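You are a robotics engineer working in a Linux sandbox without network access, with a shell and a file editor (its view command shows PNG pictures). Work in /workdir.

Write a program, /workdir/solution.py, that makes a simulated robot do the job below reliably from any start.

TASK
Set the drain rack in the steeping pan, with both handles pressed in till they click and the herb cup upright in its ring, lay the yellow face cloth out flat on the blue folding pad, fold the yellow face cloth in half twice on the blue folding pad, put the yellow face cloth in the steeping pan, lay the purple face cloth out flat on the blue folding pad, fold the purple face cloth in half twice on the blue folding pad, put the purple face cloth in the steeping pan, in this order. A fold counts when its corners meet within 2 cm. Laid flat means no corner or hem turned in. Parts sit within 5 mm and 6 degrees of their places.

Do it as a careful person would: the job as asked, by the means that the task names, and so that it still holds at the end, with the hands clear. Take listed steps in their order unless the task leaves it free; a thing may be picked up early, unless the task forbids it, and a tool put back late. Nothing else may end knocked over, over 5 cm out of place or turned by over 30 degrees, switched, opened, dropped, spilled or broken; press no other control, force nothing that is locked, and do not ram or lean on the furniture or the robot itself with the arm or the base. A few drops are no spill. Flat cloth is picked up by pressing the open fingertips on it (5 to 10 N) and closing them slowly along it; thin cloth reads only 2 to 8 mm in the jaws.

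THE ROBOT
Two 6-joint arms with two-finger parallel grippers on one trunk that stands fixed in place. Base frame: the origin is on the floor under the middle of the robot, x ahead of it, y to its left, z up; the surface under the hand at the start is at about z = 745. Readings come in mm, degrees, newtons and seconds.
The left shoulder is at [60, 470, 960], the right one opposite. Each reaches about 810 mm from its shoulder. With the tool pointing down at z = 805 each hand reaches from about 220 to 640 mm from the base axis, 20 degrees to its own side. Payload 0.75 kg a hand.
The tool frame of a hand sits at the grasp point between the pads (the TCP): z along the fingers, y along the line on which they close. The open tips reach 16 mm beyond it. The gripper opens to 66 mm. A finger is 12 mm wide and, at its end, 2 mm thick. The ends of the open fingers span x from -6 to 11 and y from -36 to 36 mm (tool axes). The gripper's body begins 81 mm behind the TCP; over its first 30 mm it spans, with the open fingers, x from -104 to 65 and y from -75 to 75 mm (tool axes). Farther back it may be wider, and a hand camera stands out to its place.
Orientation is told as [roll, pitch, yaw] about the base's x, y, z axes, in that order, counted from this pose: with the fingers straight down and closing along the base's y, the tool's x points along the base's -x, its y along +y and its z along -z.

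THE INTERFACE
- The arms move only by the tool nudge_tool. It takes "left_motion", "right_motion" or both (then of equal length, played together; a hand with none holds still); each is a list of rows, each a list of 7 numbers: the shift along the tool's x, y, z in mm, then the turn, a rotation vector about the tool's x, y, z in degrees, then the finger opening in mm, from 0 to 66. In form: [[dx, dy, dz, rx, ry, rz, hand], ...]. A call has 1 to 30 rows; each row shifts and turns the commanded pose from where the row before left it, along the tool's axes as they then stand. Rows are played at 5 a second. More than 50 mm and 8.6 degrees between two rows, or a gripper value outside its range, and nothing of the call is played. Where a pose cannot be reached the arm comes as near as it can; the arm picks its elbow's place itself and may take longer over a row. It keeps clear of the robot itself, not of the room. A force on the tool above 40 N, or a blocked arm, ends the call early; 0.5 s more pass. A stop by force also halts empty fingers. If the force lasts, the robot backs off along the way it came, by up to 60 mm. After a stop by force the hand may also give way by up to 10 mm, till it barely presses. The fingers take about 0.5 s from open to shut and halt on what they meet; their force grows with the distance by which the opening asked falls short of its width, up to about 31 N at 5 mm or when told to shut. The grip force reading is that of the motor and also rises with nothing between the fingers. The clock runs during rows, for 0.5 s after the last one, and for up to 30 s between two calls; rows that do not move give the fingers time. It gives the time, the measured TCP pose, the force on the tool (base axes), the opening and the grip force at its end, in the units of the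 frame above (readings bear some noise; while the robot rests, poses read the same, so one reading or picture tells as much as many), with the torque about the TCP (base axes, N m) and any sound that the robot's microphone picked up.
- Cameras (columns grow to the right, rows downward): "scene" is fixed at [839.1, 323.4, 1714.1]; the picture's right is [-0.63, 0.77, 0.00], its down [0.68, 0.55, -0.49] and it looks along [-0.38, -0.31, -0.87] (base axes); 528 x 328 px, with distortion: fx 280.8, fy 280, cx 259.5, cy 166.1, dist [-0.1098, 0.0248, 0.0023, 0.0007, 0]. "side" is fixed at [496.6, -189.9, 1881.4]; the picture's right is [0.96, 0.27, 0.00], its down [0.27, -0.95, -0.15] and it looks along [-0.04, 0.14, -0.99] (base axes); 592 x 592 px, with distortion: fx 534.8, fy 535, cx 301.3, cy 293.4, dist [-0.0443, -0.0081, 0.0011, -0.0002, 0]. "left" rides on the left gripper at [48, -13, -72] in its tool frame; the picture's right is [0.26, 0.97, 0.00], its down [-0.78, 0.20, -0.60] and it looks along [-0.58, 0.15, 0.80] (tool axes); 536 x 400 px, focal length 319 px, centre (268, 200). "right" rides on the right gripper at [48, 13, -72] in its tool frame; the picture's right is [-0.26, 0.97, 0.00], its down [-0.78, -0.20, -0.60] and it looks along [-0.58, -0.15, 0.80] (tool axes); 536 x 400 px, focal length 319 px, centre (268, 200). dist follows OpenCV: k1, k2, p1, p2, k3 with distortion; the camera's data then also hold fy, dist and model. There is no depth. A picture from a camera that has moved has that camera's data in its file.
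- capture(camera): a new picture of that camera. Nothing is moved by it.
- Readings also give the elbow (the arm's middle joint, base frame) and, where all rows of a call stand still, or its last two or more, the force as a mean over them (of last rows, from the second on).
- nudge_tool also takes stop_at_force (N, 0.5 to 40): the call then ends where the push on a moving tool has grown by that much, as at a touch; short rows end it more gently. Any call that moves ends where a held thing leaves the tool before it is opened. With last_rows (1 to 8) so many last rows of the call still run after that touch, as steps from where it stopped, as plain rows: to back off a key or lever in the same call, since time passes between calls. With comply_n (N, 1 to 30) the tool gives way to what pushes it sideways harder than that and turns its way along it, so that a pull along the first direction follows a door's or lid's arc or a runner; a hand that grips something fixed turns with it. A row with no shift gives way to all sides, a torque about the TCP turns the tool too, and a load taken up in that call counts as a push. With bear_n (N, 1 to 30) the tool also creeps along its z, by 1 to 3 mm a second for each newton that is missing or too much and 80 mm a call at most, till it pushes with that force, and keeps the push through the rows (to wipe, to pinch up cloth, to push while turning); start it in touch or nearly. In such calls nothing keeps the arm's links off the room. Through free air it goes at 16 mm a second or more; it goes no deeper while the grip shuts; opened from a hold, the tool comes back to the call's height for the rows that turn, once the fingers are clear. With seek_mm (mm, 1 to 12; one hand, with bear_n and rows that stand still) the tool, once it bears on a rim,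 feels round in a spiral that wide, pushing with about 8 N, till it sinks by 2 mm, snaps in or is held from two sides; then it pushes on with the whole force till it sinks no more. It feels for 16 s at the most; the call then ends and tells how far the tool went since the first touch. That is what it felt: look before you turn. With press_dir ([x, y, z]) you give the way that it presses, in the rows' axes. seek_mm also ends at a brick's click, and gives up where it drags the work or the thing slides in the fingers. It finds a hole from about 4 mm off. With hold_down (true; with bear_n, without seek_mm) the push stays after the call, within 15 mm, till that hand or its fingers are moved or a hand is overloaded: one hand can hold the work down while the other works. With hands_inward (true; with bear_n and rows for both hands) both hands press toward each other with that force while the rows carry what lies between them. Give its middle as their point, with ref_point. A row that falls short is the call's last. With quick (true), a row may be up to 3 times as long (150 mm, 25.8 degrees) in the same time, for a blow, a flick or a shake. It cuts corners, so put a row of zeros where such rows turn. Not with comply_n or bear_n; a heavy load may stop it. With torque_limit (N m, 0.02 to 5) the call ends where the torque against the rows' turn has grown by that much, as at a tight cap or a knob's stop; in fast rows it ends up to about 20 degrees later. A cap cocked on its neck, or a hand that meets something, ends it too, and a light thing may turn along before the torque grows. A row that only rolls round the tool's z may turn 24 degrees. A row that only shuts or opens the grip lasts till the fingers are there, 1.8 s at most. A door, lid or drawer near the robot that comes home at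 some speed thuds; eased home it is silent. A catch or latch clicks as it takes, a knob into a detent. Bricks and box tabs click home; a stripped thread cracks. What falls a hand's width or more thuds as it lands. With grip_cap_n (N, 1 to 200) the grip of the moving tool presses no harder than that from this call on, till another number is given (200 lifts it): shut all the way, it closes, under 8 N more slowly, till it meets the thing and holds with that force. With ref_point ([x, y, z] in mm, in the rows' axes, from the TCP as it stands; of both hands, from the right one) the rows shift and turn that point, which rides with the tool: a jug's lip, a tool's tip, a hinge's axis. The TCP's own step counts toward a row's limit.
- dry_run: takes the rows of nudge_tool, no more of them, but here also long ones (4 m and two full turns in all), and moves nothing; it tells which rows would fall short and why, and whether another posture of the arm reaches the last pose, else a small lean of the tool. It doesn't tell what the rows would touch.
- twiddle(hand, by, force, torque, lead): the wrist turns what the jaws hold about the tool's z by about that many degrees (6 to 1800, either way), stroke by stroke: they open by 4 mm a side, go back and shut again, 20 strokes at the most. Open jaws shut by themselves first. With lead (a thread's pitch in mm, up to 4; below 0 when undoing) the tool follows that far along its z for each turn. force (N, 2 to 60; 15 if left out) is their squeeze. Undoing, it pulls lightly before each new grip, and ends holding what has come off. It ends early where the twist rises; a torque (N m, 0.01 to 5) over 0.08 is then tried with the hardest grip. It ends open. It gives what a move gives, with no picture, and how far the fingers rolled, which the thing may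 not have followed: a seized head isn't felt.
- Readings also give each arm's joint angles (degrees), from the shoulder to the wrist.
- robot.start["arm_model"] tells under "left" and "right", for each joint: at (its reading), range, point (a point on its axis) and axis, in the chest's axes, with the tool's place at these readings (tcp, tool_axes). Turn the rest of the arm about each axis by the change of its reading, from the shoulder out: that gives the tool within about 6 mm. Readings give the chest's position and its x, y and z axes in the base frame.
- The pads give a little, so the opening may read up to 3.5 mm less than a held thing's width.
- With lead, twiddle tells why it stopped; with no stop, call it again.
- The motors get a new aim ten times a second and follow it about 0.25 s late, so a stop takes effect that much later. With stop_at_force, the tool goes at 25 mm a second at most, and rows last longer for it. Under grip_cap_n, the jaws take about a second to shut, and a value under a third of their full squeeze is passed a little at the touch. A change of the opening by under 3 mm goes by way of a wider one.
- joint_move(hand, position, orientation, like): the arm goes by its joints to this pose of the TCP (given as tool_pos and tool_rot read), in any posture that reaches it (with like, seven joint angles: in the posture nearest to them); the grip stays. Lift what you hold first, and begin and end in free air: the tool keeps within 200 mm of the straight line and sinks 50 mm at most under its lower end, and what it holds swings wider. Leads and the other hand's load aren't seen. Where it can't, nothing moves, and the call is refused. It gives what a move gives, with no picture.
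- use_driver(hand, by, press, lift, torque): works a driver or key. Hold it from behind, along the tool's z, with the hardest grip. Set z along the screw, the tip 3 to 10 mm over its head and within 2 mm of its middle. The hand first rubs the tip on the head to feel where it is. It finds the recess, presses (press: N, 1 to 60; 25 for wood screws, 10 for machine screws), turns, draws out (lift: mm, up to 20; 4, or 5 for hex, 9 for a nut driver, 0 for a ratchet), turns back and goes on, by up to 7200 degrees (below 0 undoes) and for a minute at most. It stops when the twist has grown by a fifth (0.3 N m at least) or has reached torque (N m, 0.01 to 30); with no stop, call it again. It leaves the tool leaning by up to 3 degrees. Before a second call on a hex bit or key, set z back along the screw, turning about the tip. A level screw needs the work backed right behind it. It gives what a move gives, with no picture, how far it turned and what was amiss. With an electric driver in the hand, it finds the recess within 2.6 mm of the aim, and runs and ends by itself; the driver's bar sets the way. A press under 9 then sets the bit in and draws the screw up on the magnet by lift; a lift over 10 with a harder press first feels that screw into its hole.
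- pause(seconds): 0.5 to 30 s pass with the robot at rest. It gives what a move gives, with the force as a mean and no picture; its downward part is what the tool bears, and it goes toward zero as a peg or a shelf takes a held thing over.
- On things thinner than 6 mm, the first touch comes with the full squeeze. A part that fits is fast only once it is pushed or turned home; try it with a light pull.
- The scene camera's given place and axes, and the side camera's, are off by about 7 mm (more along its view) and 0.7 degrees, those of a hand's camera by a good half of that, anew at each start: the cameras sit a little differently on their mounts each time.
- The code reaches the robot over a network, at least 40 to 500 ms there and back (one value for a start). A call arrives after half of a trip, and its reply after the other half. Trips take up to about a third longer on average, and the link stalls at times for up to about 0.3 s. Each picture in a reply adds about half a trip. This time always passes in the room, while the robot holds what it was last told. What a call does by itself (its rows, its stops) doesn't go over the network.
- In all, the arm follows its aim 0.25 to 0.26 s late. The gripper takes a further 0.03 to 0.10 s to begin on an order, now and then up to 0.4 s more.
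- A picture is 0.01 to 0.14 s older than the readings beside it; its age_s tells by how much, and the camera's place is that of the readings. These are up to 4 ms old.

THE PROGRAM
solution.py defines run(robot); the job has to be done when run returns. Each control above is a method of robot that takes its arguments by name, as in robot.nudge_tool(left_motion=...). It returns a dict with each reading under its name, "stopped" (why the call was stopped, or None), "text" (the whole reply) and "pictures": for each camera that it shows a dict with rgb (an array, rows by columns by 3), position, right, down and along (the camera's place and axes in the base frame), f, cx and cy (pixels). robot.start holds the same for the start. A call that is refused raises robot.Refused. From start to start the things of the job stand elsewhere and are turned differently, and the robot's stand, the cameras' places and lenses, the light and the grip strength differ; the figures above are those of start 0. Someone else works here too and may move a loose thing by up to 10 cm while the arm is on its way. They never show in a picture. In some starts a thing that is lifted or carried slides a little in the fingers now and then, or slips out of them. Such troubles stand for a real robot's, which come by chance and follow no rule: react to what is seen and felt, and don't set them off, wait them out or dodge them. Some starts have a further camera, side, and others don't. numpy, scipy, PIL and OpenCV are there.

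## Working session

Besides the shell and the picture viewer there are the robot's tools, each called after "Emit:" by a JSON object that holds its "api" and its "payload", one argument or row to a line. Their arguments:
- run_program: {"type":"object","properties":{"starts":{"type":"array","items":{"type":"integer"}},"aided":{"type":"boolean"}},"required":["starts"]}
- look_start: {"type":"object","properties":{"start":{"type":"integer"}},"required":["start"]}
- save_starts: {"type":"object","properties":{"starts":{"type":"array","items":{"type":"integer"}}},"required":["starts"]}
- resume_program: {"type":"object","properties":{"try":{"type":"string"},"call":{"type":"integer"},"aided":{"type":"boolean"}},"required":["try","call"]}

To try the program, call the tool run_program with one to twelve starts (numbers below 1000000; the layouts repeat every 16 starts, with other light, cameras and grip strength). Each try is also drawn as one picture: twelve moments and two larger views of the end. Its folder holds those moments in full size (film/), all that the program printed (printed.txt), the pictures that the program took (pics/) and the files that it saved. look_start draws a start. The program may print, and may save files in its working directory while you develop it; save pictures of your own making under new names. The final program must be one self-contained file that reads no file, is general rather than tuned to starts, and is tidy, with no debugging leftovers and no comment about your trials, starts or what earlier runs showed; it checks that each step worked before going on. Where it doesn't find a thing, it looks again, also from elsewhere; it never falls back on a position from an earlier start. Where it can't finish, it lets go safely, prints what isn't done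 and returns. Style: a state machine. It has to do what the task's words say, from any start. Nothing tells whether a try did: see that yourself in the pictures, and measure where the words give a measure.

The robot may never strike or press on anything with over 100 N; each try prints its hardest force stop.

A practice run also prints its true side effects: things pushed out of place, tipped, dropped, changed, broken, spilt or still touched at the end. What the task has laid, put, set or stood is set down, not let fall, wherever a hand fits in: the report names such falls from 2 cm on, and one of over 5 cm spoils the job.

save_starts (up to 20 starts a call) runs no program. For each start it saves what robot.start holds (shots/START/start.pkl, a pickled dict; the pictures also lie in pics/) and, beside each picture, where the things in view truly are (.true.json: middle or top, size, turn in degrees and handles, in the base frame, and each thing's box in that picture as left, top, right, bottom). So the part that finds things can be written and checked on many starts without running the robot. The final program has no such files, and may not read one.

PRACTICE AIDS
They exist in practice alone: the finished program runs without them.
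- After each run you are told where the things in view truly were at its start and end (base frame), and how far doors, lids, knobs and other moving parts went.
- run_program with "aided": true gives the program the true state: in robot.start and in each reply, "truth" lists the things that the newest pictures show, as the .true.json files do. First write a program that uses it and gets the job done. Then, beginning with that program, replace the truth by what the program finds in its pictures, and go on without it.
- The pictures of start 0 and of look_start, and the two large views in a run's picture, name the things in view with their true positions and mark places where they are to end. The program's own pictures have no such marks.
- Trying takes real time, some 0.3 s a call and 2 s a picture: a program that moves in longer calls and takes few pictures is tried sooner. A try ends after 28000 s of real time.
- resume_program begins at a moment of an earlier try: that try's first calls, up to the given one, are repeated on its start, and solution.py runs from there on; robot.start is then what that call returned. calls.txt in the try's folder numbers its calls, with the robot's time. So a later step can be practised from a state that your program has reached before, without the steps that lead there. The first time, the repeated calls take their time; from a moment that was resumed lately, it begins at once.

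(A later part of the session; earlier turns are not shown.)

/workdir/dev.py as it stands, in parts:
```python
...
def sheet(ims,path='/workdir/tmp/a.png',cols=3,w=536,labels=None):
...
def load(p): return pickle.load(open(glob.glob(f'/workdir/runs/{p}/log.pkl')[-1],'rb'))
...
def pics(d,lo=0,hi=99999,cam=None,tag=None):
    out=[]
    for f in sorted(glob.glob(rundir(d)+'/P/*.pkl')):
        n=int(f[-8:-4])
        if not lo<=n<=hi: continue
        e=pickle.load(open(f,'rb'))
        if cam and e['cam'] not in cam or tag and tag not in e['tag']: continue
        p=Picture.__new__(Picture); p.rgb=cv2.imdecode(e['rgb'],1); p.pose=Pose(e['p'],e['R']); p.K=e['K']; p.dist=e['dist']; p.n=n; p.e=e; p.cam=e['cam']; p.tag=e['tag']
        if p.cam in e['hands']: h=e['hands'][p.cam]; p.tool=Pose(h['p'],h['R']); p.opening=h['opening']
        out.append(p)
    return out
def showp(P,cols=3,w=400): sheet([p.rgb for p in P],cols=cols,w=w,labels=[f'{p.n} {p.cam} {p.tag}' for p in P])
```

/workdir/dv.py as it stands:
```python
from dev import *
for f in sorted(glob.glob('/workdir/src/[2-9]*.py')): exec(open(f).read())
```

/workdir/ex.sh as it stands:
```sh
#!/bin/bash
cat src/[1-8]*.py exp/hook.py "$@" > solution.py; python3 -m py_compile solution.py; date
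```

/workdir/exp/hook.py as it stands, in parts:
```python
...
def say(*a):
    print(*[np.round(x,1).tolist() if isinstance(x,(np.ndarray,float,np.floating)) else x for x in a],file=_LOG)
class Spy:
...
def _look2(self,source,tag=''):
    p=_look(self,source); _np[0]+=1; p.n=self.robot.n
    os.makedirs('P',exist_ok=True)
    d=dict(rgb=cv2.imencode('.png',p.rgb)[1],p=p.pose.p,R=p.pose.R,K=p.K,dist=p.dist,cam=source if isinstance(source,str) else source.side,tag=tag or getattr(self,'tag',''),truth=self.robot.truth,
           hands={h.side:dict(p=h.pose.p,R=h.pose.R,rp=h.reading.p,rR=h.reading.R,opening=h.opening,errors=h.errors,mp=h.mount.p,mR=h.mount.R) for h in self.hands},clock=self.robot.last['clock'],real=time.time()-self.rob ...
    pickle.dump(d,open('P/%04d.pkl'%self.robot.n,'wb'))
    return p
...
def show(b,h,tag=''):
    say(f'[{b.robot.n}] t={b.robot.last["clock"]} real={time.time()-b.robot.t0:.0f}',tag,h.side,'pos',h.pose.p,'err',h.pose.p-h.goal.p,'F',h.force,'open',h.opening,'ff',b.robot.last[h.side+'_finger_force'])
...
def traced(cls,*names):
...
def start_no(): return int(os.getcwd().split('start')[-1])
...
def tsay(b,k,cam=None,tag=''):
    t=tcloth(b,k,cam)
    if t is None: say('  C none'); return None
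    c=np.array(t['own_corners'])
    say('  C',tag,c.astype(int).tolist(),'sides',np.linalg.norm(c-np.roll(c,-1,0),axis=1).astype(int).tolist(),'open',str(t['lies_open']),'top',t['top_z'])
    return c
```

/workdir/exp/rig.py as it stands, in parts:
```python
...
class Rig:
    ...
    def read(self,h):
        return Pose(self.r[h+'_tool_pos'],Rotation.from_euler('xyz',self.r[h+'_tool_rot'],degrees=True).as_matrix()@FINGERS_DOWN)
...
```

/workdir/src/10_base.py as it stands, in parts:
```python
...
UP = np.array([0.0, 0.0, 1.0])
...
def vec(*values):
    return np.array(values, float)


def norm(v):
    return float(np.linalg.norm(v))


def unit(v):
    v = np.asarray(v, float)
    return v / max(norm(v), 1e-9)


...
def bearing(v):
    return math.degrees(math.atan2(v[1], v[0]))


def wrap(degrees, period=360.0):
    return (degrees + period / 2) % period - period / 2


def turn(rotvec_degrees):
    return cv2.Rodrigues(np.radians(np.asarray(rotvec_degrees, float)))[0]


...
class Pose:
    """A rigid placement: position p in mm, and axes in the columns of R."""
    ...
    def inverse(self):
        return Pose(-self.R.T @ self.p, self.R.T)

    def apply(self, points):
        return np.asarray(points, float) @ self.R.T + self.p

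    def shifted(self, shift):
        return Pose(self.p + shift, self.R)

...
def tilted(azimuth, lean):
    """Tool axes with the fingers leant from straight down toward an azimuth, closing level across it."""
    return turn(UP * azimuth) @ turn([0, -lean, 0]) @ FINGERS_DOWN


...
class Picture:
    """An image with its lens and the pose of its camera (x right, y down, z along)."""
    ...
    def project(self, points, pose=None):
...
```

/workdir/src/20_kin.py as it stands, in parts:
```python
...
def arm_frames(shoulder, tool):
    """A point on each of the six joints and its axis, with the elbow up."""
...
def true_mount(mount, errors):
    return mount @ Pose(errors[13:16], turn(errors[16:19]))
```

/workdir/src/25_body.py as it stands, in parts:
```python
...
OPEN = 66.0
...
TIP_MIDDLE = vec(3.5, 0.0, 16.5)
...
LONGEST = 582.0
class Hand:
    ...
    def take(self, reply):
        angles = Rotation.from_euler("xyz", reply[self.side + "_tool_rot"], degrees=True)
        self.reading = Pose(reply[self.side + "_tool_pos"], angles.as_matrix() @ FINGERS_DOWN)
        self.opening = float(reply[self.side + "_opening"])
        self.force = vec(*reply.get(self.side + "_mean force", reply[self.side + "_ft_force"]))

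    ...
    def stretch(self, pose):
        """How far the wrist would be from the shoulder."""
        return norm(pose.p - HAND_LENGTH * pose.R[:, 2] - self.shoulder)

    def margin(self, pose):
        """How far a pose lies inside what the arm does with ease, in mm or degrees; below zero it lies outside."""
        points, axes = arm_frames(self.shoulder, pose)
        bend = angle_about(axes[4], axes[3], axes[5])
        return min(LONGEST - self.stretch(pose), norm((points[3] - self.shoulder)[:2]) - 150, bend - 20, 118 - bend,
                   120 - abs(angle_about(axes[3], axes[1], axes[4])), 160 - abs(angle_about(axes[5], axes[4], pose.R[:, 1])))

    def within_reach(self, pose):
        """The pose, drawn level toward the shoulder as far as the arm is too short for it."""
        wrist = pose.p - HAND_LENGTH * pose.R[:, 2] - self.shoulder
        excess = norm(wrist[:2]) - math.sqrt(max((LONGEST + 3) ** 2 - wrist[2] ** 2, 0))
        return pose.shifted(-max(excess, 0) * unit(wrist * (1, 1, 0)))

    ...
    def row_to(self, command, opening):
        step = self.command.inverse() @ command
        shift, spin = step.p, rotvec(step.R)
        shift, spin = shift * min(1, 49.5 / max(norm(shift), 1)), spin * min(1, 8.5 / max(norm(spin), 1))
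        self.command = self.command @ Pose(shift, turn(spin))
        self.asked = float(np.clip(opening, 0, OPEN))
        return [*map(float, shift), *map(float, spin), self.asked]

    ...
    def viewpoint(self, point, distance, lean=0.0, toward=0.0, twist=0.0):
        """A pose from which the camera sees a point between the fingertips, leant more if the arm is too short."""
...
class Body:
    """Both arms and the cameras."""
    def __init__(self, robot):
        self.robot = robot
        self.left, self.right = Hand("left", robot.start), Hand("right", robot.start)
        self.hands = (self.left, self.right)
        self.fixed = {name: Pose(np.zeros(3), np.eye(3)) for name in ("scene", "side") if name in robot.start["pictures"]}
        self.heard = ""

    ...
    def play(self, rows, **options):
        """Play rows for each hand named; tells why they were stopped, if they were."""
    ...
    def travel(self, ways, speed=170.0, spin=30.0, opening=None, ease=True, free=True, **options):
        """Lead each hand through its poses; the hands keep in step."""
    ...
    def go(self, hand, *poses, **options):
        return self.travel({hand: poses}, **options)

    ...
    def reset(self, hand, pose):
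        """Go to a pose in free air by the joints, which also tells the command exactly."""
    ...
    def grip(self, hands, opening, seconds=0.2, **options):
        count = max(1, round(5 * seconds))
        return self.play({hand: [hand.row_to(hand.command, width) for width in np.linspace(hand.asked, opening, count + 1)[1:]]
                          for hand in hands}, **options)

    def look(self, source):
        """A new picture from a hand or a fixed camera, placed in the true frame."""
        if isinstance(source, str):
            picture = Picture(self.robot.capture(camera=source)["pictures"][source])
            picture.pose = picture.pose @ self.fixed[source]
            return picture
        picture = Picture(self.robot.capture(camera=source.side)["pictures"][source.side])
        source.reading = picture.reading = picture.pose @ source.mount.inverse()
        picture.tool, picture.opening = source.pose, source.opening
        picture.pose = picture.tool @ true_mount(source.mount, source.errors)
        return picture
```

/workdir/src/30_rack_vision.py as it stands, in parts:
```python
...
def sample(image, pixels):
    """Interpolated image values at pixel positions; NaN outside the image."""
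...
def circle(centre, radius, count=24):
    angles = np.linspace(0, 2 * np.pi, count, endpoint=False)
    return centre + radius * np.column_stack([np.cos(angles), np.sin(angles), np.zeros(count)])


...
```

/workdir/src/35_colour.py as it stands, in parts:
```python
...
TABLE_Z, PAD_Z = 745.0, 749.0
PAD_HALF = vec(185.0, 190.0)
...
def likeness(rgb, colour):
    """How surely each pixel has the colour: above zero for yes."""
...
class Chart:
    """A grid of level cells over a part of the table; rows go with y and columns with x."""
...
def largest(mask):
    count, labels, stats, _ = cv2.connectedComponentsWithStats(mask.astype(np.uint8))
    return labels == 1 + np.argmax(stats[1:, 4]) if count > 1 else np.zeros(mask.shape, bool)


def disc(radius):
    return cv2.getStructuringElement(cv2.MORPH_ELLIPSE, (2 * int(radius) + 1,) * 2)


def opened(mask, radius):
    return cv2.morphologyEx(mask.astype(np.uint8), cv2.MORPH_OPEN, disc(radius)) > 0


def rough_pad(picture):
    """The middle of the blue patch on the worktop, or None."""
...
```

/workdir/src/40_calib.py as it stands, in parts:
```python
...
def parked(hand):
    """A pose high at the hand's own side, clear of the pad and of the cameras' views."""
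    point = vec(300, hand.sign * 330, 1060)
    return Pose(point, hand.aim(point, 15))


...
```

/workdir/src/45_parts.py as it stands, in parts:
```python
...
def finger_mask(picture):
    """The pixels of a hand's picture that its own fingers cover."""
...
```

View /workdir/tmp/a.png

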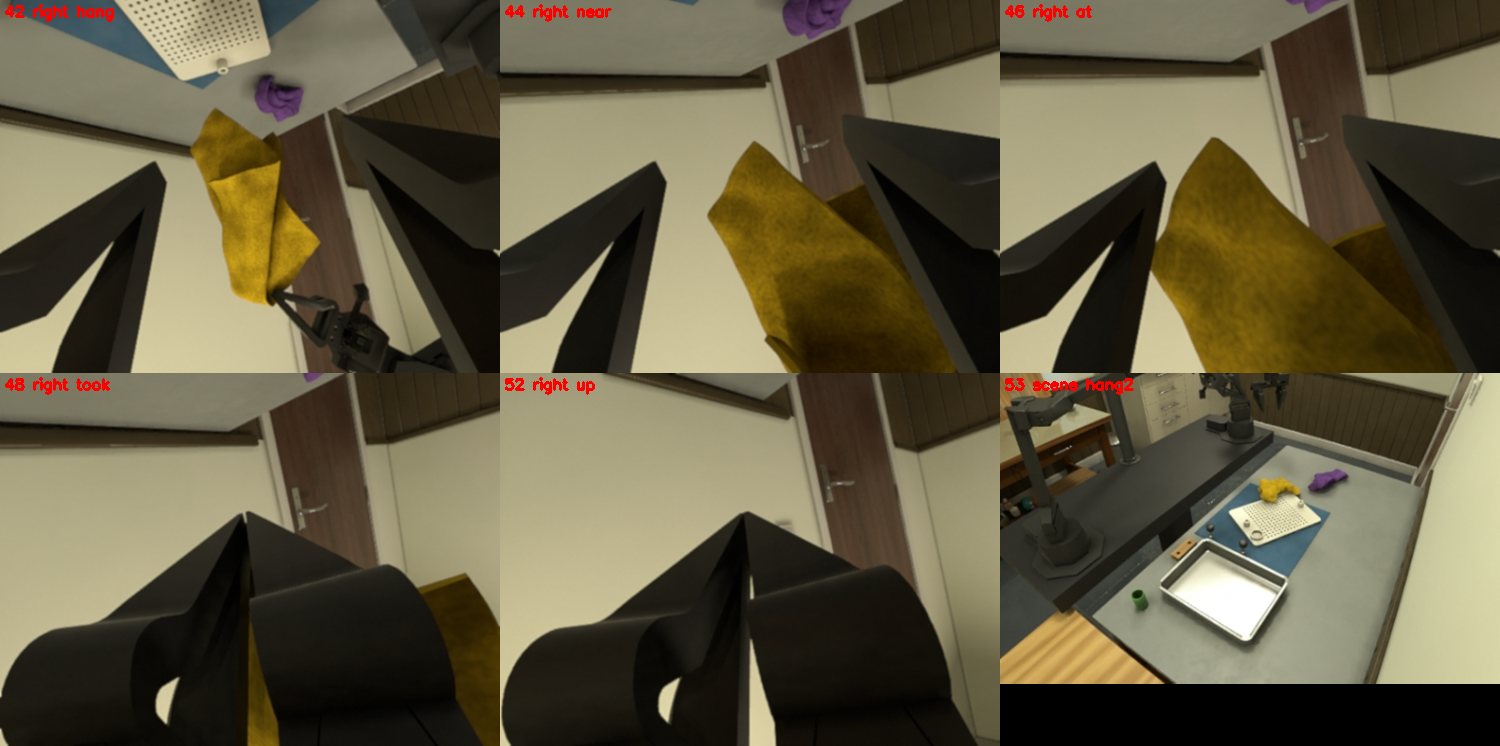

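```bash
cd /workdir
python3 - <<'E'
import re
p='/workdir/src/25_body.py'; s=open(p).read()
s=s.replace('''    def look(self, source):
        """A new picture from a hand or a fixed camera, placed in the true frame."""
        if isinstance(source, str):
            picture = Picture(self.robot.capture(camera=source)["pictures"][source])
            picture.pose = picture.pose @ self.fixed[source]
            return picture
        picture = Picture(self.robot.capture(camera=source.side)["pictures"][source.side])
        source.reading = picture.reading = picture.pose @ source.mount.inverse()
        picture.tool, picture.opening = source.pose, source.opening
        picture.pose = picture.tool @ true_mount(source.mount, source.errors)
        return picture
''','''    def look(self, source):
        """A new picture from a hand or a fixed camera, placed in the true frame."""
        if isinstance(source, str):
            picture = Picture(self.robot.capture(camera=source)["pictures"][source])
            picture.tool = None
        else:
            picture = Picture(self.robot.capture(camera=source.side)["pictures"][source.side])
            source.reading = picture.reading = picture.pose @ source.mount.inverse()
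            picture.tool, picture.opening = source.pose, source.opening
            picture.pose = picture.tool @ true_mount(source.mount, source.errors)
        picture.balls = np.vstack([hand.balls() for hand in self.hands if hand is not source])
        return picture
''')
s=s.replace('''        self.fixed = {name: Pose(np.zeros(3), np.eye(3)) for name in ("scene", "side") if name in robot.start["pictures"]}
''','''        self.fixed = [name for name in ("scene", "side") if name in robot.start["pictures"]]
''')
s=s.replace('''    def within_reach(self, pose):''','''    def balls(self):
        """Rows of centre and radius that together enclose the arm."""
        pose = self.pose
        shoulder, _, elbow, wrist = arm_frames(self.shoulder, pose)[0][:4]
        links = np.vstack([np.linspace(shoulder, elbow, 8), np.linspace(elbow, wrist, 8), np.linspace(wrist, pose.p, 7)[:4]])
        half = self.opening / 2
        gripper = np.array([(2, side * (half + flare), z, radius) for side in (-1, 1)
                            for flare, z, radius in ((1, 11, 9), (7, 0, 12), (12, -15, 17), (17, -35, 24), (10, -65, 36))]
                           + [(48, 0, -72, 36), (-70, 0, -96, 42), (0, 45, -96, 42), (0, -45, -96, 42)])
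        return np.vstack([np.column_stack([links, np.full(len(links), 52.0)]),
                          np.column_stack([pose.apply(gripper[:, :3]), gripper[:, 3]])])

    def within_reach(self, pose):''')
open(p,'w').write(s)
p='/workdir/exp/hook.py'; s=open(p).read()
s=s.replace("truth=self.robot.truth,\n","truth=self.robot.truth,balls=p.balls,\n")
s+='''
def resumed(robot,run):
    """Body for a resumed try: calibration from the earlier run's last picture"""
    import glob
    n=start_no(); s=pickle.load(open(f'/workdir/shots/{n}/start.pkl','rb'))
    now=robot.start; spy=Spy(robot); spy.start=dict(s,truth=pickle.load(open(sorted(glob.glob(f'/workdir/runs/{run}_start{n}/P/*.pkl'))[0],'rb'))['truth'])
    b=Body(spy); spy.last=now
    e=pickle.load(open(sorted(glob.glob(f'/workdir/runs/{run}_start{n}/P/*.pkl'))[-1],'rb'))
    r=robot.pause(seconds=0.5); spy.last=r
    for h in b.hands:
        h.errors=e['hands'][h.side]['errors']; h.take(r); h.command=h.reading; h.asked=OPEN if h.opening>20 else 0; h.goal=h.pose
    return b
'''
open(p,'w').write(s)
p='/workdir/dev.py'; s=open(p).read()
s=s.replace("        if p.cam in e['hands']:","        p.tool=None; p.balls=e.get('balls',np.zeros((0,4)))\n        if p.cam in e['hands']:")
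open(p,'w').write(s)
E
cat > src/70_cloth_vision.py <<'E'


# ---------------------------------------------------------------- seeing a cloth

TOP_VIEW = Chart(vec(540, 0), vec(330, 720), 2.0)
CLOTH_Z = PAD_Z + 3


def robot_mask(picture):
    """The pixels that the robot's arms and fingers may cover."""
    mask = np.zeros(picture.rgb.shape[:2], np.uint8) if picture.tool is None else finger_mask(picture).astype(np.uint8)
    for *centre, radius in picture.balls:
        ray = centre - picture.pose.p
        if ray @ picture.pose.R[:, 2] > radius:
            across = Rotation.align_vectors([unit(ray)], [UP])[0].apply(circle(np.zeros(3), radius, 12))
            cv2.fillConvexPoly(mask, np.clip(picture.project(centre + across), -3000, 3000).astype(np.int32), 1)
    return mask > 0


def colour_field(picture, colour):
    """Above zero where a pixel has the colour, and NaN where the robot hides what is there."""
    field = likeness(cv2.GaussianBlur(picture.rgb, (0, 0), 0.7), colour)
    return np.where(robot_mask(picture) & (field < 0.3), np.nan, field)


class Patch:
    """The part of the worktop that has a colour in all pictures that show it."""

    def __init__(self, pictures, colour, z=CLOTH_Z):
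        points = TOP_VIEW.points(z)
        views = [sample(colour_field(picture, colour), picture.project(points)) for picture in pictures]
        field = np.fmin.reduce(views)
        self.z, self.hidden = z, np.isnan(field)
        mask = opened(np.nan_to_num(field, nan=-1) > 0, 1)
        self.mask = ndimage.binary_fill_holes(mask & largest(cv2.dilate(mask.astype(np.uint8), disc(8))))
        self.cells = points[self.mask]
        self.area = len(self.cells) * TOP_VIEW.step ** 2
        self.rim = points[self.mask & ~ndimage.binary_erosion(self.mask)]

    def tip(self, direction):
        """The outline's farthest point in a direction, and the way that it points."""
        point = self.rim[np.argmax(self.rim @ direction)]
        near = self.cells[np.linalg.norm(self.cells - point, axis=1) < 36]
        return point, unit(point - near.mean(0))


def hanging_length(picture, colour, top):
    """How far a cloth hangs down from the point where it is held."""
    rows, columns = np.nonzero(opened(np.nan_to_num(colour_field(picture, colour), nan=-1) > 0.2, 2))
    if len(rows) < 50:
        return 0.0
    rays = picture.rays(np.column_stack([columns, rows]))
    points = picture.pose.p + rays * ((rays[:, :2] @ (top - picture.pose.p)[:2]) / (rays[:, :2] ** 2).sum(1))[:, None]
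    near = np.linalg.norm((points - top)[:, :2], axis=1) < 130
    return float(top[2] - points[near, 2].min(initial=top[2]))


def find_pad(pictures):
    """The pose of the blue pad, or None unless its outline shows whole."""
    patch = Patch(pictures, "blue", PAD_Z)
    if patch.area < 30000:
        return None
    centre, size, angle = cv2.minAreaRect(patch.rim[:, :2].astype(np.float32))
    if np.abs(vec(*size) - PAD_HALF.sum()).max() > 25:
        return None
    return Pose(vec(*centre, PAD_Z), turn(UP * wrap(angle, 90)))
E
cat > src/75_cloth.py <<'E'


# ---------------------------------------------------------------- handling a cloth

def at_tips(point, R):
    return Pose(point - R @ TIP_MIDDLE, R)


def level(point, z):
    return vec(point[0], point[1], z)


class Laundry:
    """Lays a cloth out, folds it and puts it in the pan."""

    def __init__(self, body, pad, colour, posts):
        self.body, self.pad, self.colour, self.posts = body, pad, colour, posts

    def tips(self, hand):
        return hand.pose.apply(TIP_MIDDLE)

    def pose_at(self, hand, point, azimuth, lean=0.0, either_way=False):
        """The fingertips at a point, with the tool turned and leant as near to the wish as the arm allows."""
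        steepest = 38 + 0.4 * max(point[2] - PAD_Z - 10, 0)
        wishes = [(abs(swing) + 0.6 * abs(tilt - lean), azimuth + swing + flip, tilt) for swing in range(-90, 91, 6)
                  for tilt in np.arange(-24, min(steepest, 76) + 1, 4.0) for flip in (0, 180)[:1 + either_way]]
        best = (1e9, None)
        for cost, way, tilt in sorted(wishes):
            if cost > best[0]:
                break
            pose = at_tips(point, tilted(way, tilt))
            cost += 30 * max(hand.stretch(pose) - LONGEST + 12, 0)
            if cost < best[0]:
                twist = abs(wrap(way - bearing(point - hand.shoulder)))
                best = min(best, (cost + 30 * max(5 - hand.margin(pose), 0) + max(twist - 90, 0), pose), key=lambda b: b[0])
        return best[1]

    def overview(self, centre=None):
        """Pictures of the pad from both hands."""
        body, centre = self.body, self.pad.p if centre is None else centre
        ways = {}
        for hand in body.hands:
            target = centre + 50 * unit((centre - hand.shoulder) * (1, 1, 0))
            ways[hand] = [hand.viewpoint(target, 480, 12)]
        body.travel(ways, speed=220, spin=36, opening=OPEN)
        return [body.look(hand) for hand in body.hands]

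    def close_look(self, hand, point, distance=220.0):
        self.body.go(hand, hand.viewpoint(point, distance, -12), speed=220, spin=36, opening=OPEN)
        return self.body.look(hand)

    def pinch(self, grasps, span=40.0, press=3.0):
        """Press the open fingertips on the cloth at these poses and shut them slowly."""
        body = self.body
        body.travel({hand: [pose.shifted(UP * 45), pose.shifted(UP * 14)] for hand, pose in grasps.items()}, opening=span)
        body.travel({hand: [pose.shifted(-UP * press)] for hand, pose in grasps.items()}, speed=40, free=False, ease=False)
        body.play({hand: [hand.row_to(hand.command.shifted(-0.1 * UP), width) for width in [*np.linspace(span, 0, 8)[1:], 0, 0]]
                   for hand in grasps})

    def holds(self, hand):
        return hand.asked < 1 and hand.opening > 0.7

    def pick_up(self):
        body = self.body
        patch = Patch([body.look(name) for name in body.fixed], self.colour, 765)
        middle = patch.cells.mean(0)
        hand = min(body.hands, key=lambda hand: norm(middle - hand.shoulder))
        pictures = [self.close_look(hand, middle, 330)]
        patch = Patch(pictures, self.colour)
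        point, outward = patch.tip(unit((hand.shoulder - middle) * (1, 1, 0) * (0.3, 1, 1)))
        pictures.append(self.close_look(hand, point, 200))
        point, outward = Patch(pictures, self.colour).tip(outward)
        self.pinch({hand: self.pose_at(hand, level(point - 22 * outward, TABLE_Z + 3), bearing(outward), either_way=True)})
        return hand

    def trail_tip(self, hand):
        """Let the cloth hang from one hand, trail its lowest corner on the pad, and pinch that with the other."""
        body, other = self.body, self.body.other(hand)
        way = vec(0, hand.sign, 0)
        start = vec(self.pad.p[0] - 90, np.clip(self.pad.p[1] - hand.sign * 90, -130, 130), PAD_Z)
        top = start + UP * 440 + 100 * way
        facing = -hand.sign * 55
        up = self.pose_at(hand, level(self.tips(hand), 1000), facing, 30)
        body.travel({hand: [hand.pose.shifted(UP * 60), up, self.pose_at(hand, top, facing, 50)],
                     other: [other.viewpoint(top - UP * 250, 430, 38)]}, speed=220, spin=36)
        length = self.length = hanging_length(body.look(other), self.colour, self.tips(hand))
        low = max(length - 150, 30)
        path = [start + UP * (length + 20), start + UP * low + way * 1.3 * (length + 20 - low)]
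        body.travel({hand: [self.pose_at(hand, path[0], facing, 50)], other: [other.viewpoint(start + 50 * way, 260, -5)]})
        body.go(hand, self.pose_at(hand, path[1], facing, 40), speed=140)
        point, outward = Patch([body.look(other)], self.colour).tip(-way)
        self.pinch({other: self.pose_at(other, level(point - 18 * outward, PAD_Z), bearing(outward), either_way=True)})

    def lay(self, width, length, middle_y, near_x):
        """Lift the cloth by both hands and draw it onto the pad from its far side."""
        body = self.body

        def pair(x, height, lean):
            return {hand: self.pose_at(hand, vec(x, middle_y + hand.sign * width / 2, PAD_Z + height), -hand.sign * 30, lean)
                    for hand in body.hands}

        far_x = near_x + length + 50
        stages = [pair(430, length + 50, 40), pair(far_x, length + 15, 45), pair(near_x + 25, 25, 30), pair(near_x, 8, 30)]
        body.travel({hand: [hand.pose.shifted(UP * 50), stages[0][hand], stages[1][hand]] for hand in body.hands})
        body.travel({hand: [stage[hand] for stage in stages[2:]] for hand in body.hands}, speed=130)

    def let_go(self, *hands):
        self.body.grip(hands, 30)
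        self.body.travel({hand: [hand.pose.shifted(vec(-15, 0, 15)), hand.pose.shifted(vec(-15, 0, 90))] for hand in hands})
E
cat > exp/c2.py <<'E'
traced(Laundry,'pick_up','trail_tip','lay','pinch','let_go','overview')
def both(b,tag=''):
    for h in b.hands: show(b,h,tag)
def flatten(b,k):
    L,R=b.left,b.right
    W=Laundry(b,None,('yellow','purple')[k],[])
    W.pad=Pose(rough_pad(b.look('scene')),np.eye(3))
    pad=find_pad(W.overview()); say('pad',W.pad.p,pad and pad.p,pad and bearing(pad.R[:,0])); W.pad=pad or W.pad; px,py=W.pad.p[:2]
    b.travel({h:[parked(h)] for h in b.hands},speed=220)
    h=W.pick_up(); show(b,h); b.look(h)
    W.trail_tip(h); say('length',W.length); both(b); b.look(R); c=tsay(b,k,'side')
    d=np.linalg.norm(c-W.tips(L),axis=1); say('corner dist L',d,'R',np.linalg.norm(c-W.tips(R),axis=1))
    W.lay(W.length-45,260,py+30,px-150); both(b); c=tsay(b,k,'side')
    W.let_go(L)
    p=W.close_look(L,vec(px+60,py+30,PAD_Z),330); c=tsay(b,k,'side')
    point,out=Patch([p],W.colour).tip(vec(1,0,0)); say('apex',point,out*100,'dist',norm(point-W.tips(R)))
    W.pinch({L:W.pose_at(L,level(point-18*out,PAD_Z),bearing(out),either_way=True)}); both(b); b.look(L)
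    pair=lambda w:{h:[W.pose_at(h,vec(430,py+h.sign*w/2,PAD_Z+340),-h.sign*30,40)] for h in b.hands}
    b.travel({h:[h.pose.shifted(UP*50)]+w for h,w in pair(200).items()}); tsay(b,k,'scene')
    w=200
    while w<300:
        w+=10; b.travel(pair(w),speed=50,free=False,ease=False); gap=norm(W.tips(L)-W.tips(R))
        say('w',w,gap,L.force,R.force,L.opening,R.opening)
        if gap<w-7: break
    tsay(b,k,'scene'); b.look(L); b.look(R)
    W.lay(gap-4,290,py,px-135); both(b); tsay(b,k,'side')
    W.let_go(L,R); W.overview(); tsay(b,k,'side')
    return W
def run(robot):
    b=resumed(robot,'009')
    for h in b.hands: b.reset(h,parked(h))
    flatten(b,0)
E
./ex.sh exp/c2.py; for s in 0 2 3 7; do tail -1 runs/009_start$s/calls.txt; done
```

```text
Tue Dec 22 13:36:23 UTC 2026
121 226.2 s capture
138 198.4 s capture
130 241.9 s capture
131 185.9 s capture
```

Emit:
{"api": "resume_program", "payload": {
  "try": "runs/009_start0",
  "call": 121,
  "aided": true
}}

```text
start 0: the program ran to its end; ended at 354 s after 64 calls; force stops 0; side effects: none; picture: runs/011_start0/film.png
truly, at the start (base frame, mm): drain rack middle [526.0, 46.0, 765.0], turned -60.0 degrees; herb cup middle [312.0, -481.0, 774.0], turned 107.0 degrees; lifting handle middle [356.0, -207.0, 778.0], turned 152.0 degrees; lifting handle middle [312.0, -378.0, 778.0], turned 94.0 degrees; face cloth middle [409.0, 358.0, 769.0], its own corners [[385.0, 430.0, 748.0], [337.0, 342.0, 749.0], [484.0, 290.0, 748.0], [389.0, 449.0, 789.0]], 25% lying open; blue folding pad top [495.0, 5.0, 749.0], turned 90.0 degrees; pan top [545.0, -330.0, 749.0], turned -90.0 degrees; face cloth middle [676.0, 386.0, 767.0], its own corners [[699.0, 387.0, 748.0], [670.0,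 303.0, 784.0], [753.0, 466.0, 748.0], [652.0, 498.0, 748.0]], 33% lying open; steeping pan middle [545.0, -330.0, 770.0], turned -90.0 degrees
truly, at the end (base frame, mm): drain rack middle [546.0, -329.0, 765.0], turned -90.0 degrees; herb cup middle [430.0, -394.0, 787.0], turned 141.0 degrees; lifting handle middle [426.0, -328.0, 797.0], turned 161.0 degrees; lifting handle middle [666.0, -330.0, 797.0], turned 56.0 degrees; face cloth middle [492.0, 191.0, 761.0], its own corners [[548.0, 172.0, 778.0], [318.0, 148.0, 759.0], [586.0, 154.0, 787.0], [538.0, 182.0, 752.0]], 37% lying open; blue folding pad top [495.0, 5.0, 749.0], turned 90.0 degrees; pan top [546.0, -330.0, 749.0], turned -90.0 degrees; face cloth middle [676.0, 386.0, 767.0], its own corners [[699.0, 387.0, 748.0], [670.0, 303.0, 784.0], [753.0, 466.0, 748.0], [652.0, 498.0, 748.0]], 33% lying open; steeping pan middle [546.0, -330.0, 770.0], turned -90.0 degrees
```

```bash
cd /workdir; ls runs | tail -2; ./lg 011 0 1 80 200
```

```text
010_start3
011_start0
> overview [3] t=231.2 
pad [486.0,14.3,749.0] [491.0,4.0,749.0] 0.0
> pick_up [7] t=238.3 
> pinch [13] t=245.1 
[16] t=257.8   left pos [401.0,415.9,769.7] err [9.3,-2.6,8.2] F [-8.8,-1.2,24.7] open 7.9 ff 21.0
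> trail_tip [17] t=257.8 
   # 20 nudge_tool 267.6 None ['left hand out of reach,approached as far as the arm can: row 8 (row 8: the arm would meet the other arm; short by 12.0 mm and 1.0 degrees)','right hand out of reach,app
> pinch [22] t=271.0 
length 273.3
[25] t=281.1   left pos [398.5,156.7,905.5] err [0.2,17.8,17.0] F [-2.4,1.6,-3.0] open 4.2 ff 30.6
[25] t=281.1   p [410.3,-6.1,778.2] err [-14.2,-12.1,15.3] F [-7.6,-9.5,2.5] open 0.1 ff 24.0
  C  [[411,147,752],[413,11,752],[484,134,752],[387,188,902]] sides [136,142,186,157] open 0.2 top 926.0
corner dist L [137.7,197.9,161.5,39.7] R [151.8,18.3,156.8,239.5]
> lay [27] t=281.1 
[29] t=292.8   left pos [333.5,164.6,783.7] err [-7.5,16.5,9.8] F [-1.3,3.0,-4.0] open 4.2 ff 31.1
[29] t=292.8   p [328.0,-93.9,778.3] err [-11.0,-12.5,4.6] F [6.1,6.7,-7.7] open 0.1 ff 24.0
  C  [[480,184,752],[659,166,768],[525,256,759],[309,185,790]] sides [180,161,229,175] open 0.4 top 804.0
> let_go [30] t=292.8 
  C  [[480,184,752],[659,166,767],[525,256,759],[291,166,779]] sides [180,161,251,191] open 0.4 top 794.0
apex [650.0,176.0,752.0] [100.0,-1.4,0.0] dist 416.9
> pinch [35] t=299.6 
[38] t=310.2   left pos [622.1,166.6,770.4] err [-6.4,-9.7,7.9] F [-6.4,-0.1,13.4] open 3.8 ff 30.9
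[38] t=310.2   p [327.6,-93.2,781.0] err [-11.3,-11.9,7.3] F [2.4,2.6,-5.5] open 0.1 ff 24.2
  C  [[470,140,899],[463,90,1108],[462,86,852],[348,80,759]] sides [215,256,147,195] open 0.1 top 1111.0
w 210 242.1 [10.4,-13.5,6.3] [-8.1,-11.7,-8.3] 3.1 0.1
w 220 250.5 [11.4,-12.6,7.4] [-8.7,-9.5,-8.3] 3.1 0.1
w 230 261.6 [12.1,-12.6,7.0] [-8.6,-9.5,-8.4] 3.1 0.1
w 240 271.6 [11.4,-11.8,7.0] [-9.3,-10.3,-8.3] 3.1 0.1
w 250 281.8 [10.2,-12.4,5.8] [-8.0,-10.3,-9.0] 3.1 0.1
w 260 291.4 [12.1,-11.3,5.4] [-8.4,-9.5,-8.5] 3.1 0.1
w 270 300.8 [10.5,-11.8,6.6] [-7.3,-10.9,-8.7] 3.1 0.1
w 280 310.5 [10.5,-11.1,6.1] [-7.6,-9.9,-8.1] 3.1 0.1
w 290 324.3 [11.0,-8.9,4.0] [-8.2,-9.5,-8.3] 3.1 0.1
w 300 331.3 [11.4,-9.5,6.8] [-7.9,-9.2,-8.4] 3.1 0.1
  C  [[484,131,910],[468,143,1114],[490,111,863],[360,164,761]] sides [204,253,173,196] open 0.1 top 1117.0
> lay [54] t=333.5 
[56] t=344.5   left pos [350.9,175.9,779.3] err [-5.1,8.3,5.4] F [-1.6,2.6,-5.2] open 3.1 ff 30.9
[56] t=344.5   p [341.5,-174.9,767.1] err [-14.5,-15.2,-6.8] F [-1.4,-3.0,-8.8] open 0.1 ff 23.7
  C  [[547,172,779],[385,168,762],[586,154,787],[538,182,752]] sides [162,203,65,30] open 0.3 top 787.0
> let_go [57] t=344.5 
> overview [59] t=349.6 
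  C  [[548,172,778],[318,148,759],[586,154,787],[538,182,752]] sides [232,269,65,29] open 0.3 top 787.0
```

```bash
cd /workdir; grep "# 20" runs/011_start0/dev.log | cut -c1-500; cat > tmp/t.py <<'E'
from dv import *
P=pics('011_start0')[:16]
showp(P,cols=4,w=440)
E
./py tmp/t.py
```

```text
   # 20 nudge_tool 267.6 None ['left hand out of reach, approached as far as the arm can: row 8 (row 8: the arm would meet the other arm; short by 12.0 mm and 1.0 degrees)', 'right hand out of reach, approached as far as the arm can: row 8 (row 8: the arm would meet the other arm; short by 11.0 mm and 2.0 degrees)']
```

View /workdir/tmp/a.png

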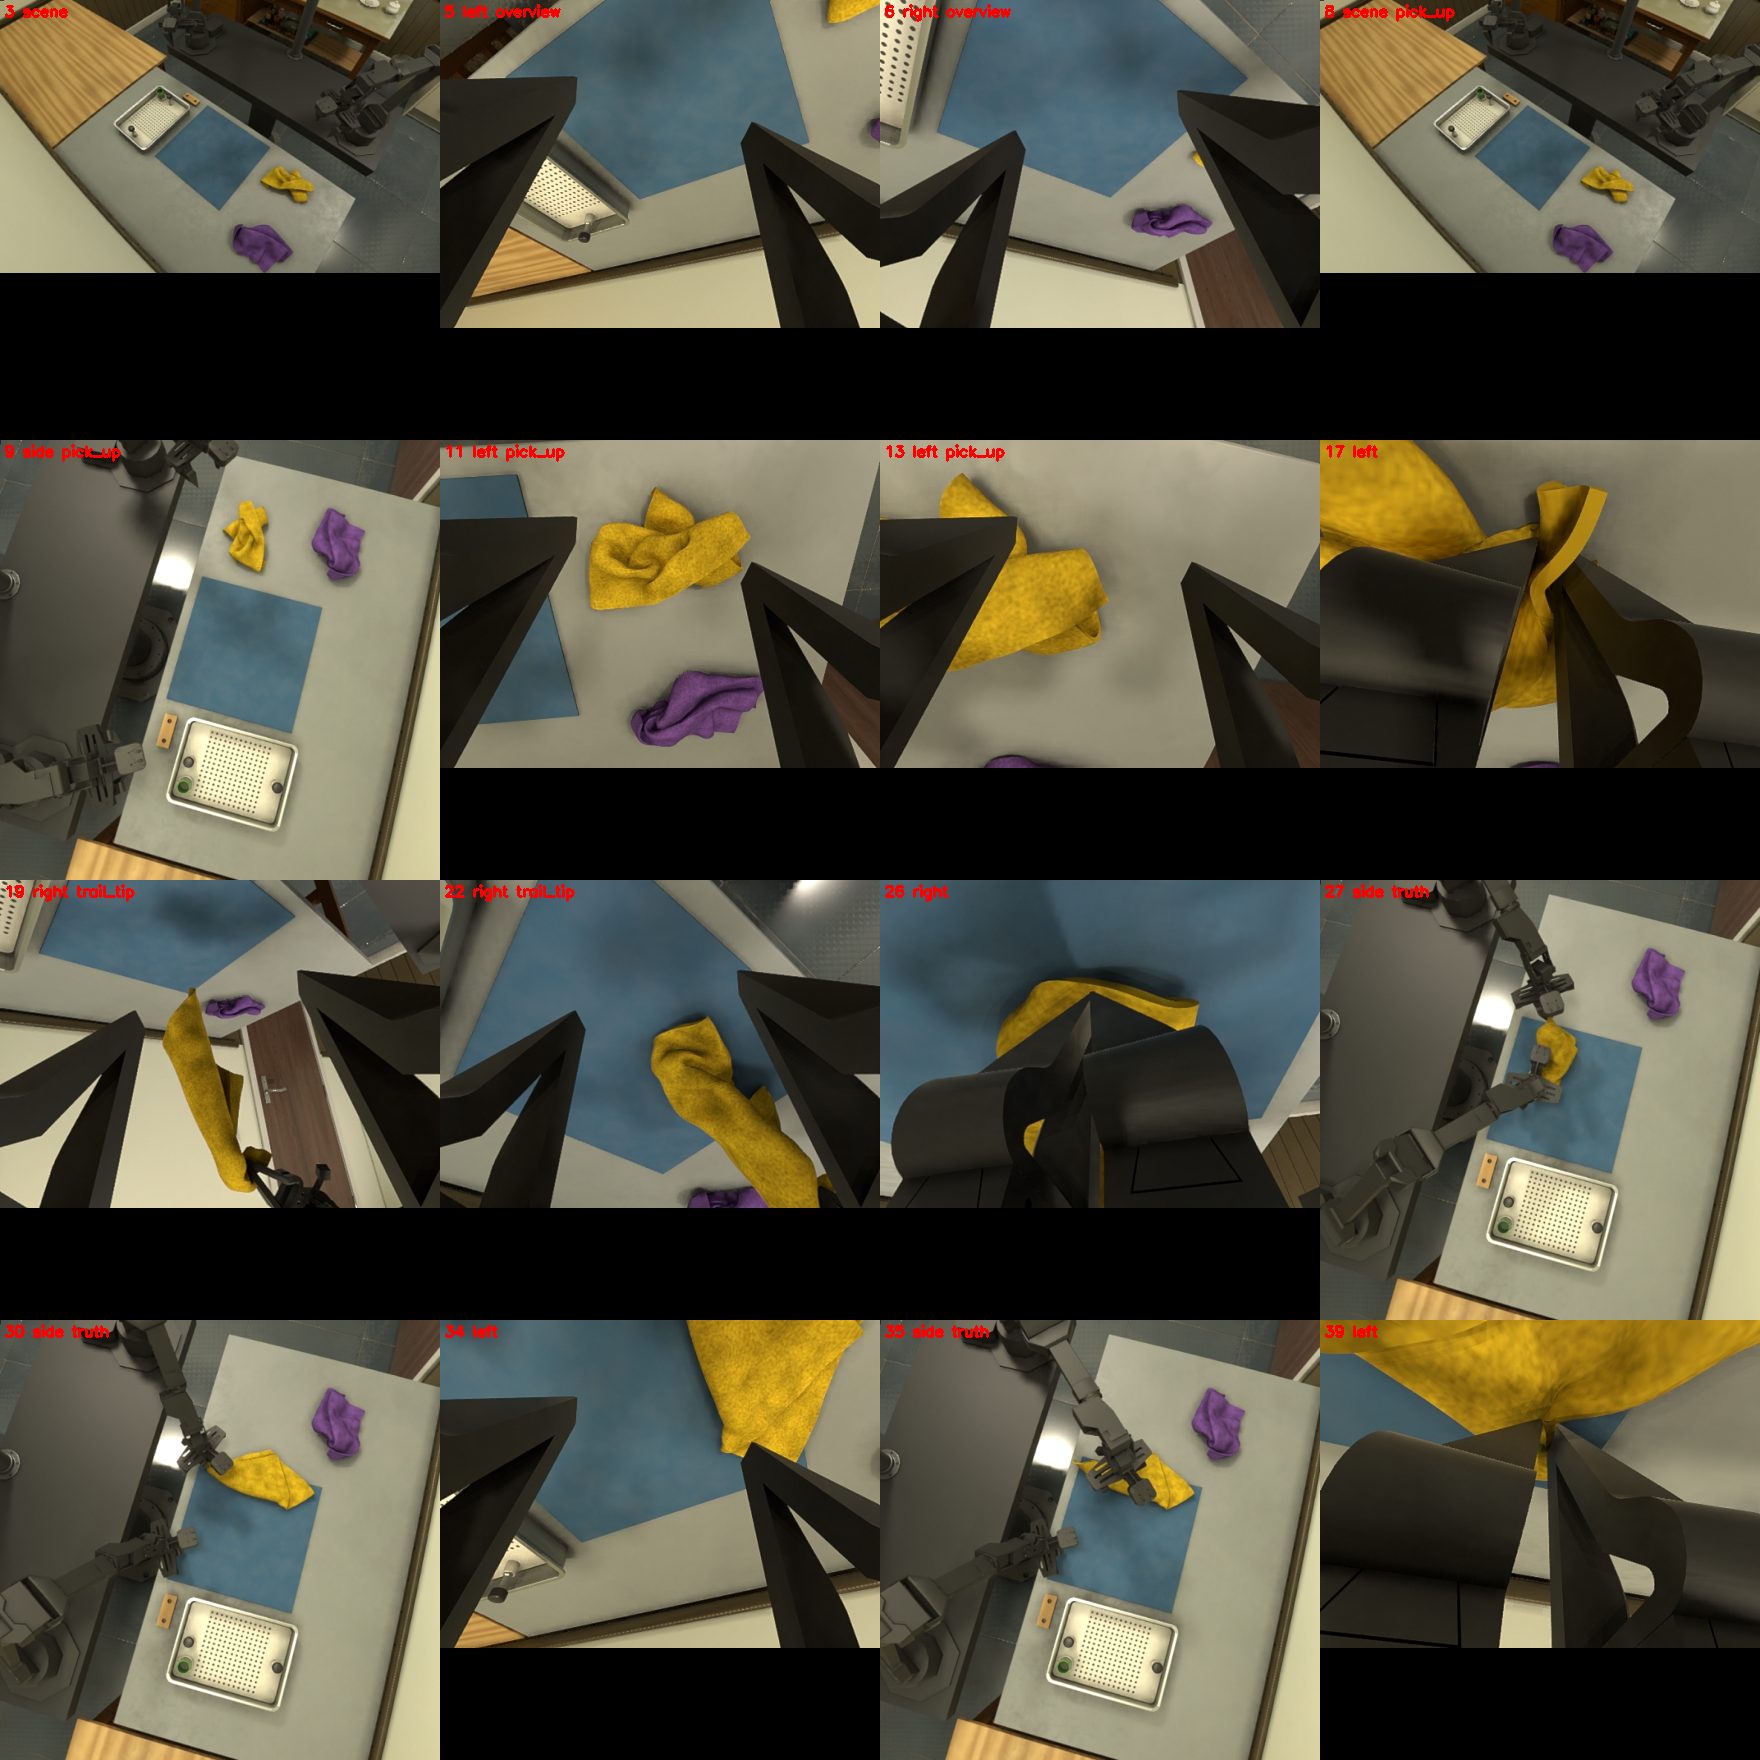

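```bash
cd /workdir; for s in 4 5 1 3; do echo == $s; ./lg 009 $s 1 999 130 | grep "fit_pan\|SETB\|^>\|^rack\|snap\|left the" | grep -v take | tr '\n' ';' | sed 's/  */ /g'; echo; done; cat > tmp/t.py <<'E'
from dv import *
p=pics('009_start6',51,51)[0]
im=cv2.resize(p.rgb[0:240,180:380],None,fx=4,fy=4,interpolation=cv2.INTER_CUBIC)
g=(255*(im/255.)**0.6).astype(np.uint8)
import re
print([l for l in open('runs/009_start6/dev.log') if 'fit_round' in l][:7])
sheet([g],cols=1,w=960)
E
./py tmp/t.py
```

```text
== 4
> survey [29] t=44.2 ; fit_pan [490.2,-279.2,749.0] 89.9 48.6;> fit_handle [41] t=58.7 ; # 60 nudge_tool 85.6 None ['heard: snap'];> set_rack [63] t=90.1 ; fit_pan [490.4,-279.2,749.0] 89.9 54.0;rack [492.9,-278.1,750.6] [-0.2,-0.2,90.0] pan [492.9,-278.1,750.6] [-0.2,-0.2,90.0];> fit_handle [83] t=126.2 ; # 99 nudge_tool 149.2 None ['heard: snap'];> fit_cup [102] t=154.1 ;
== 5
> survey [29] t=45.2 ; fit_pan [549.4,-329.0,749.0] 89.8 31.8;> fit_handle [41] t=60.4 ; # 56 nudge_tool 83.4 None ['heard: snap'];> set_rack [59] t=88.5 ; fit_pan [550.2,-328.6,749.0] 89.9 55.6;rack [552.3,-328.1,748.6] [0.0,0.0,89.6] pan [552.3,-328.1,748.6] [0.0,0.0,89.6];> fit_handle [79] t=126.8 ; # 108 nudge_tool 167.3 None ['heard: snap'];> fit_cup [111] t=171.9 ;
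== 1
> survey [29] t=47.2 ; fit_pan [495.4,-383.4,749.0] 89.8 34.2;> fit_handle [41] t=63.0 ; # 101 nudge_tool 148.2 None ['heard: snap'];> set_rack [102] t=150.0 ; fit_pan [497.0,-383.4,749.0] 89.6 59.8;rack [498.4,-384.2,748.4] [0.1,0.1,89.1] pan [498.4,-384.2,748.4] [0.1,0.1,89.1];> fit_handle [121] t=188.7 ; # 139 nudge_tool 216.5 None ['heard: snap'];> fit_cup [142] t=221.3 ;
== 3
> survey [29] t=54.7 ; fit_pan [498.8,-429.6,749.0] 89.8 32.0;> fit_handle [41] t=74.1 ; # 64 nudge_tool 114.7 None ['heard: snap'];> set_rack [67] t=120.0 ; fit_pan [500.6,-430.4,749.0] 90.0 51.5;rack [504.3,-430.8,748.3] [0.0,-0.0,89.5] pan [504.3,-430.8,748.3] [0.0,-0.0,89.5];> fit_handle [87] t=164.6 ; # 104 nudge_tool 195.7 None ['heard: snap'];> fit_cup [107] t=201.6 ;
['    fit_round [428.4, -158.6, 814.0] 73.9\n', '    fit_round [427.6, -158.6, 816.4] 73.7\n', '    fit_round [427.4, -158.6, 816.4] 78.0\n', '    fit_round [427.6, -158.4, 815.6] 80.7\n', '    fit_round [427.4, -158.2, 815.6] 96.3\n', '    fit_round [415.7, 136.1, 886.9] 25.2\n', '    fit_round [408.8, 128.0, 829.8] 97.7\n']
```

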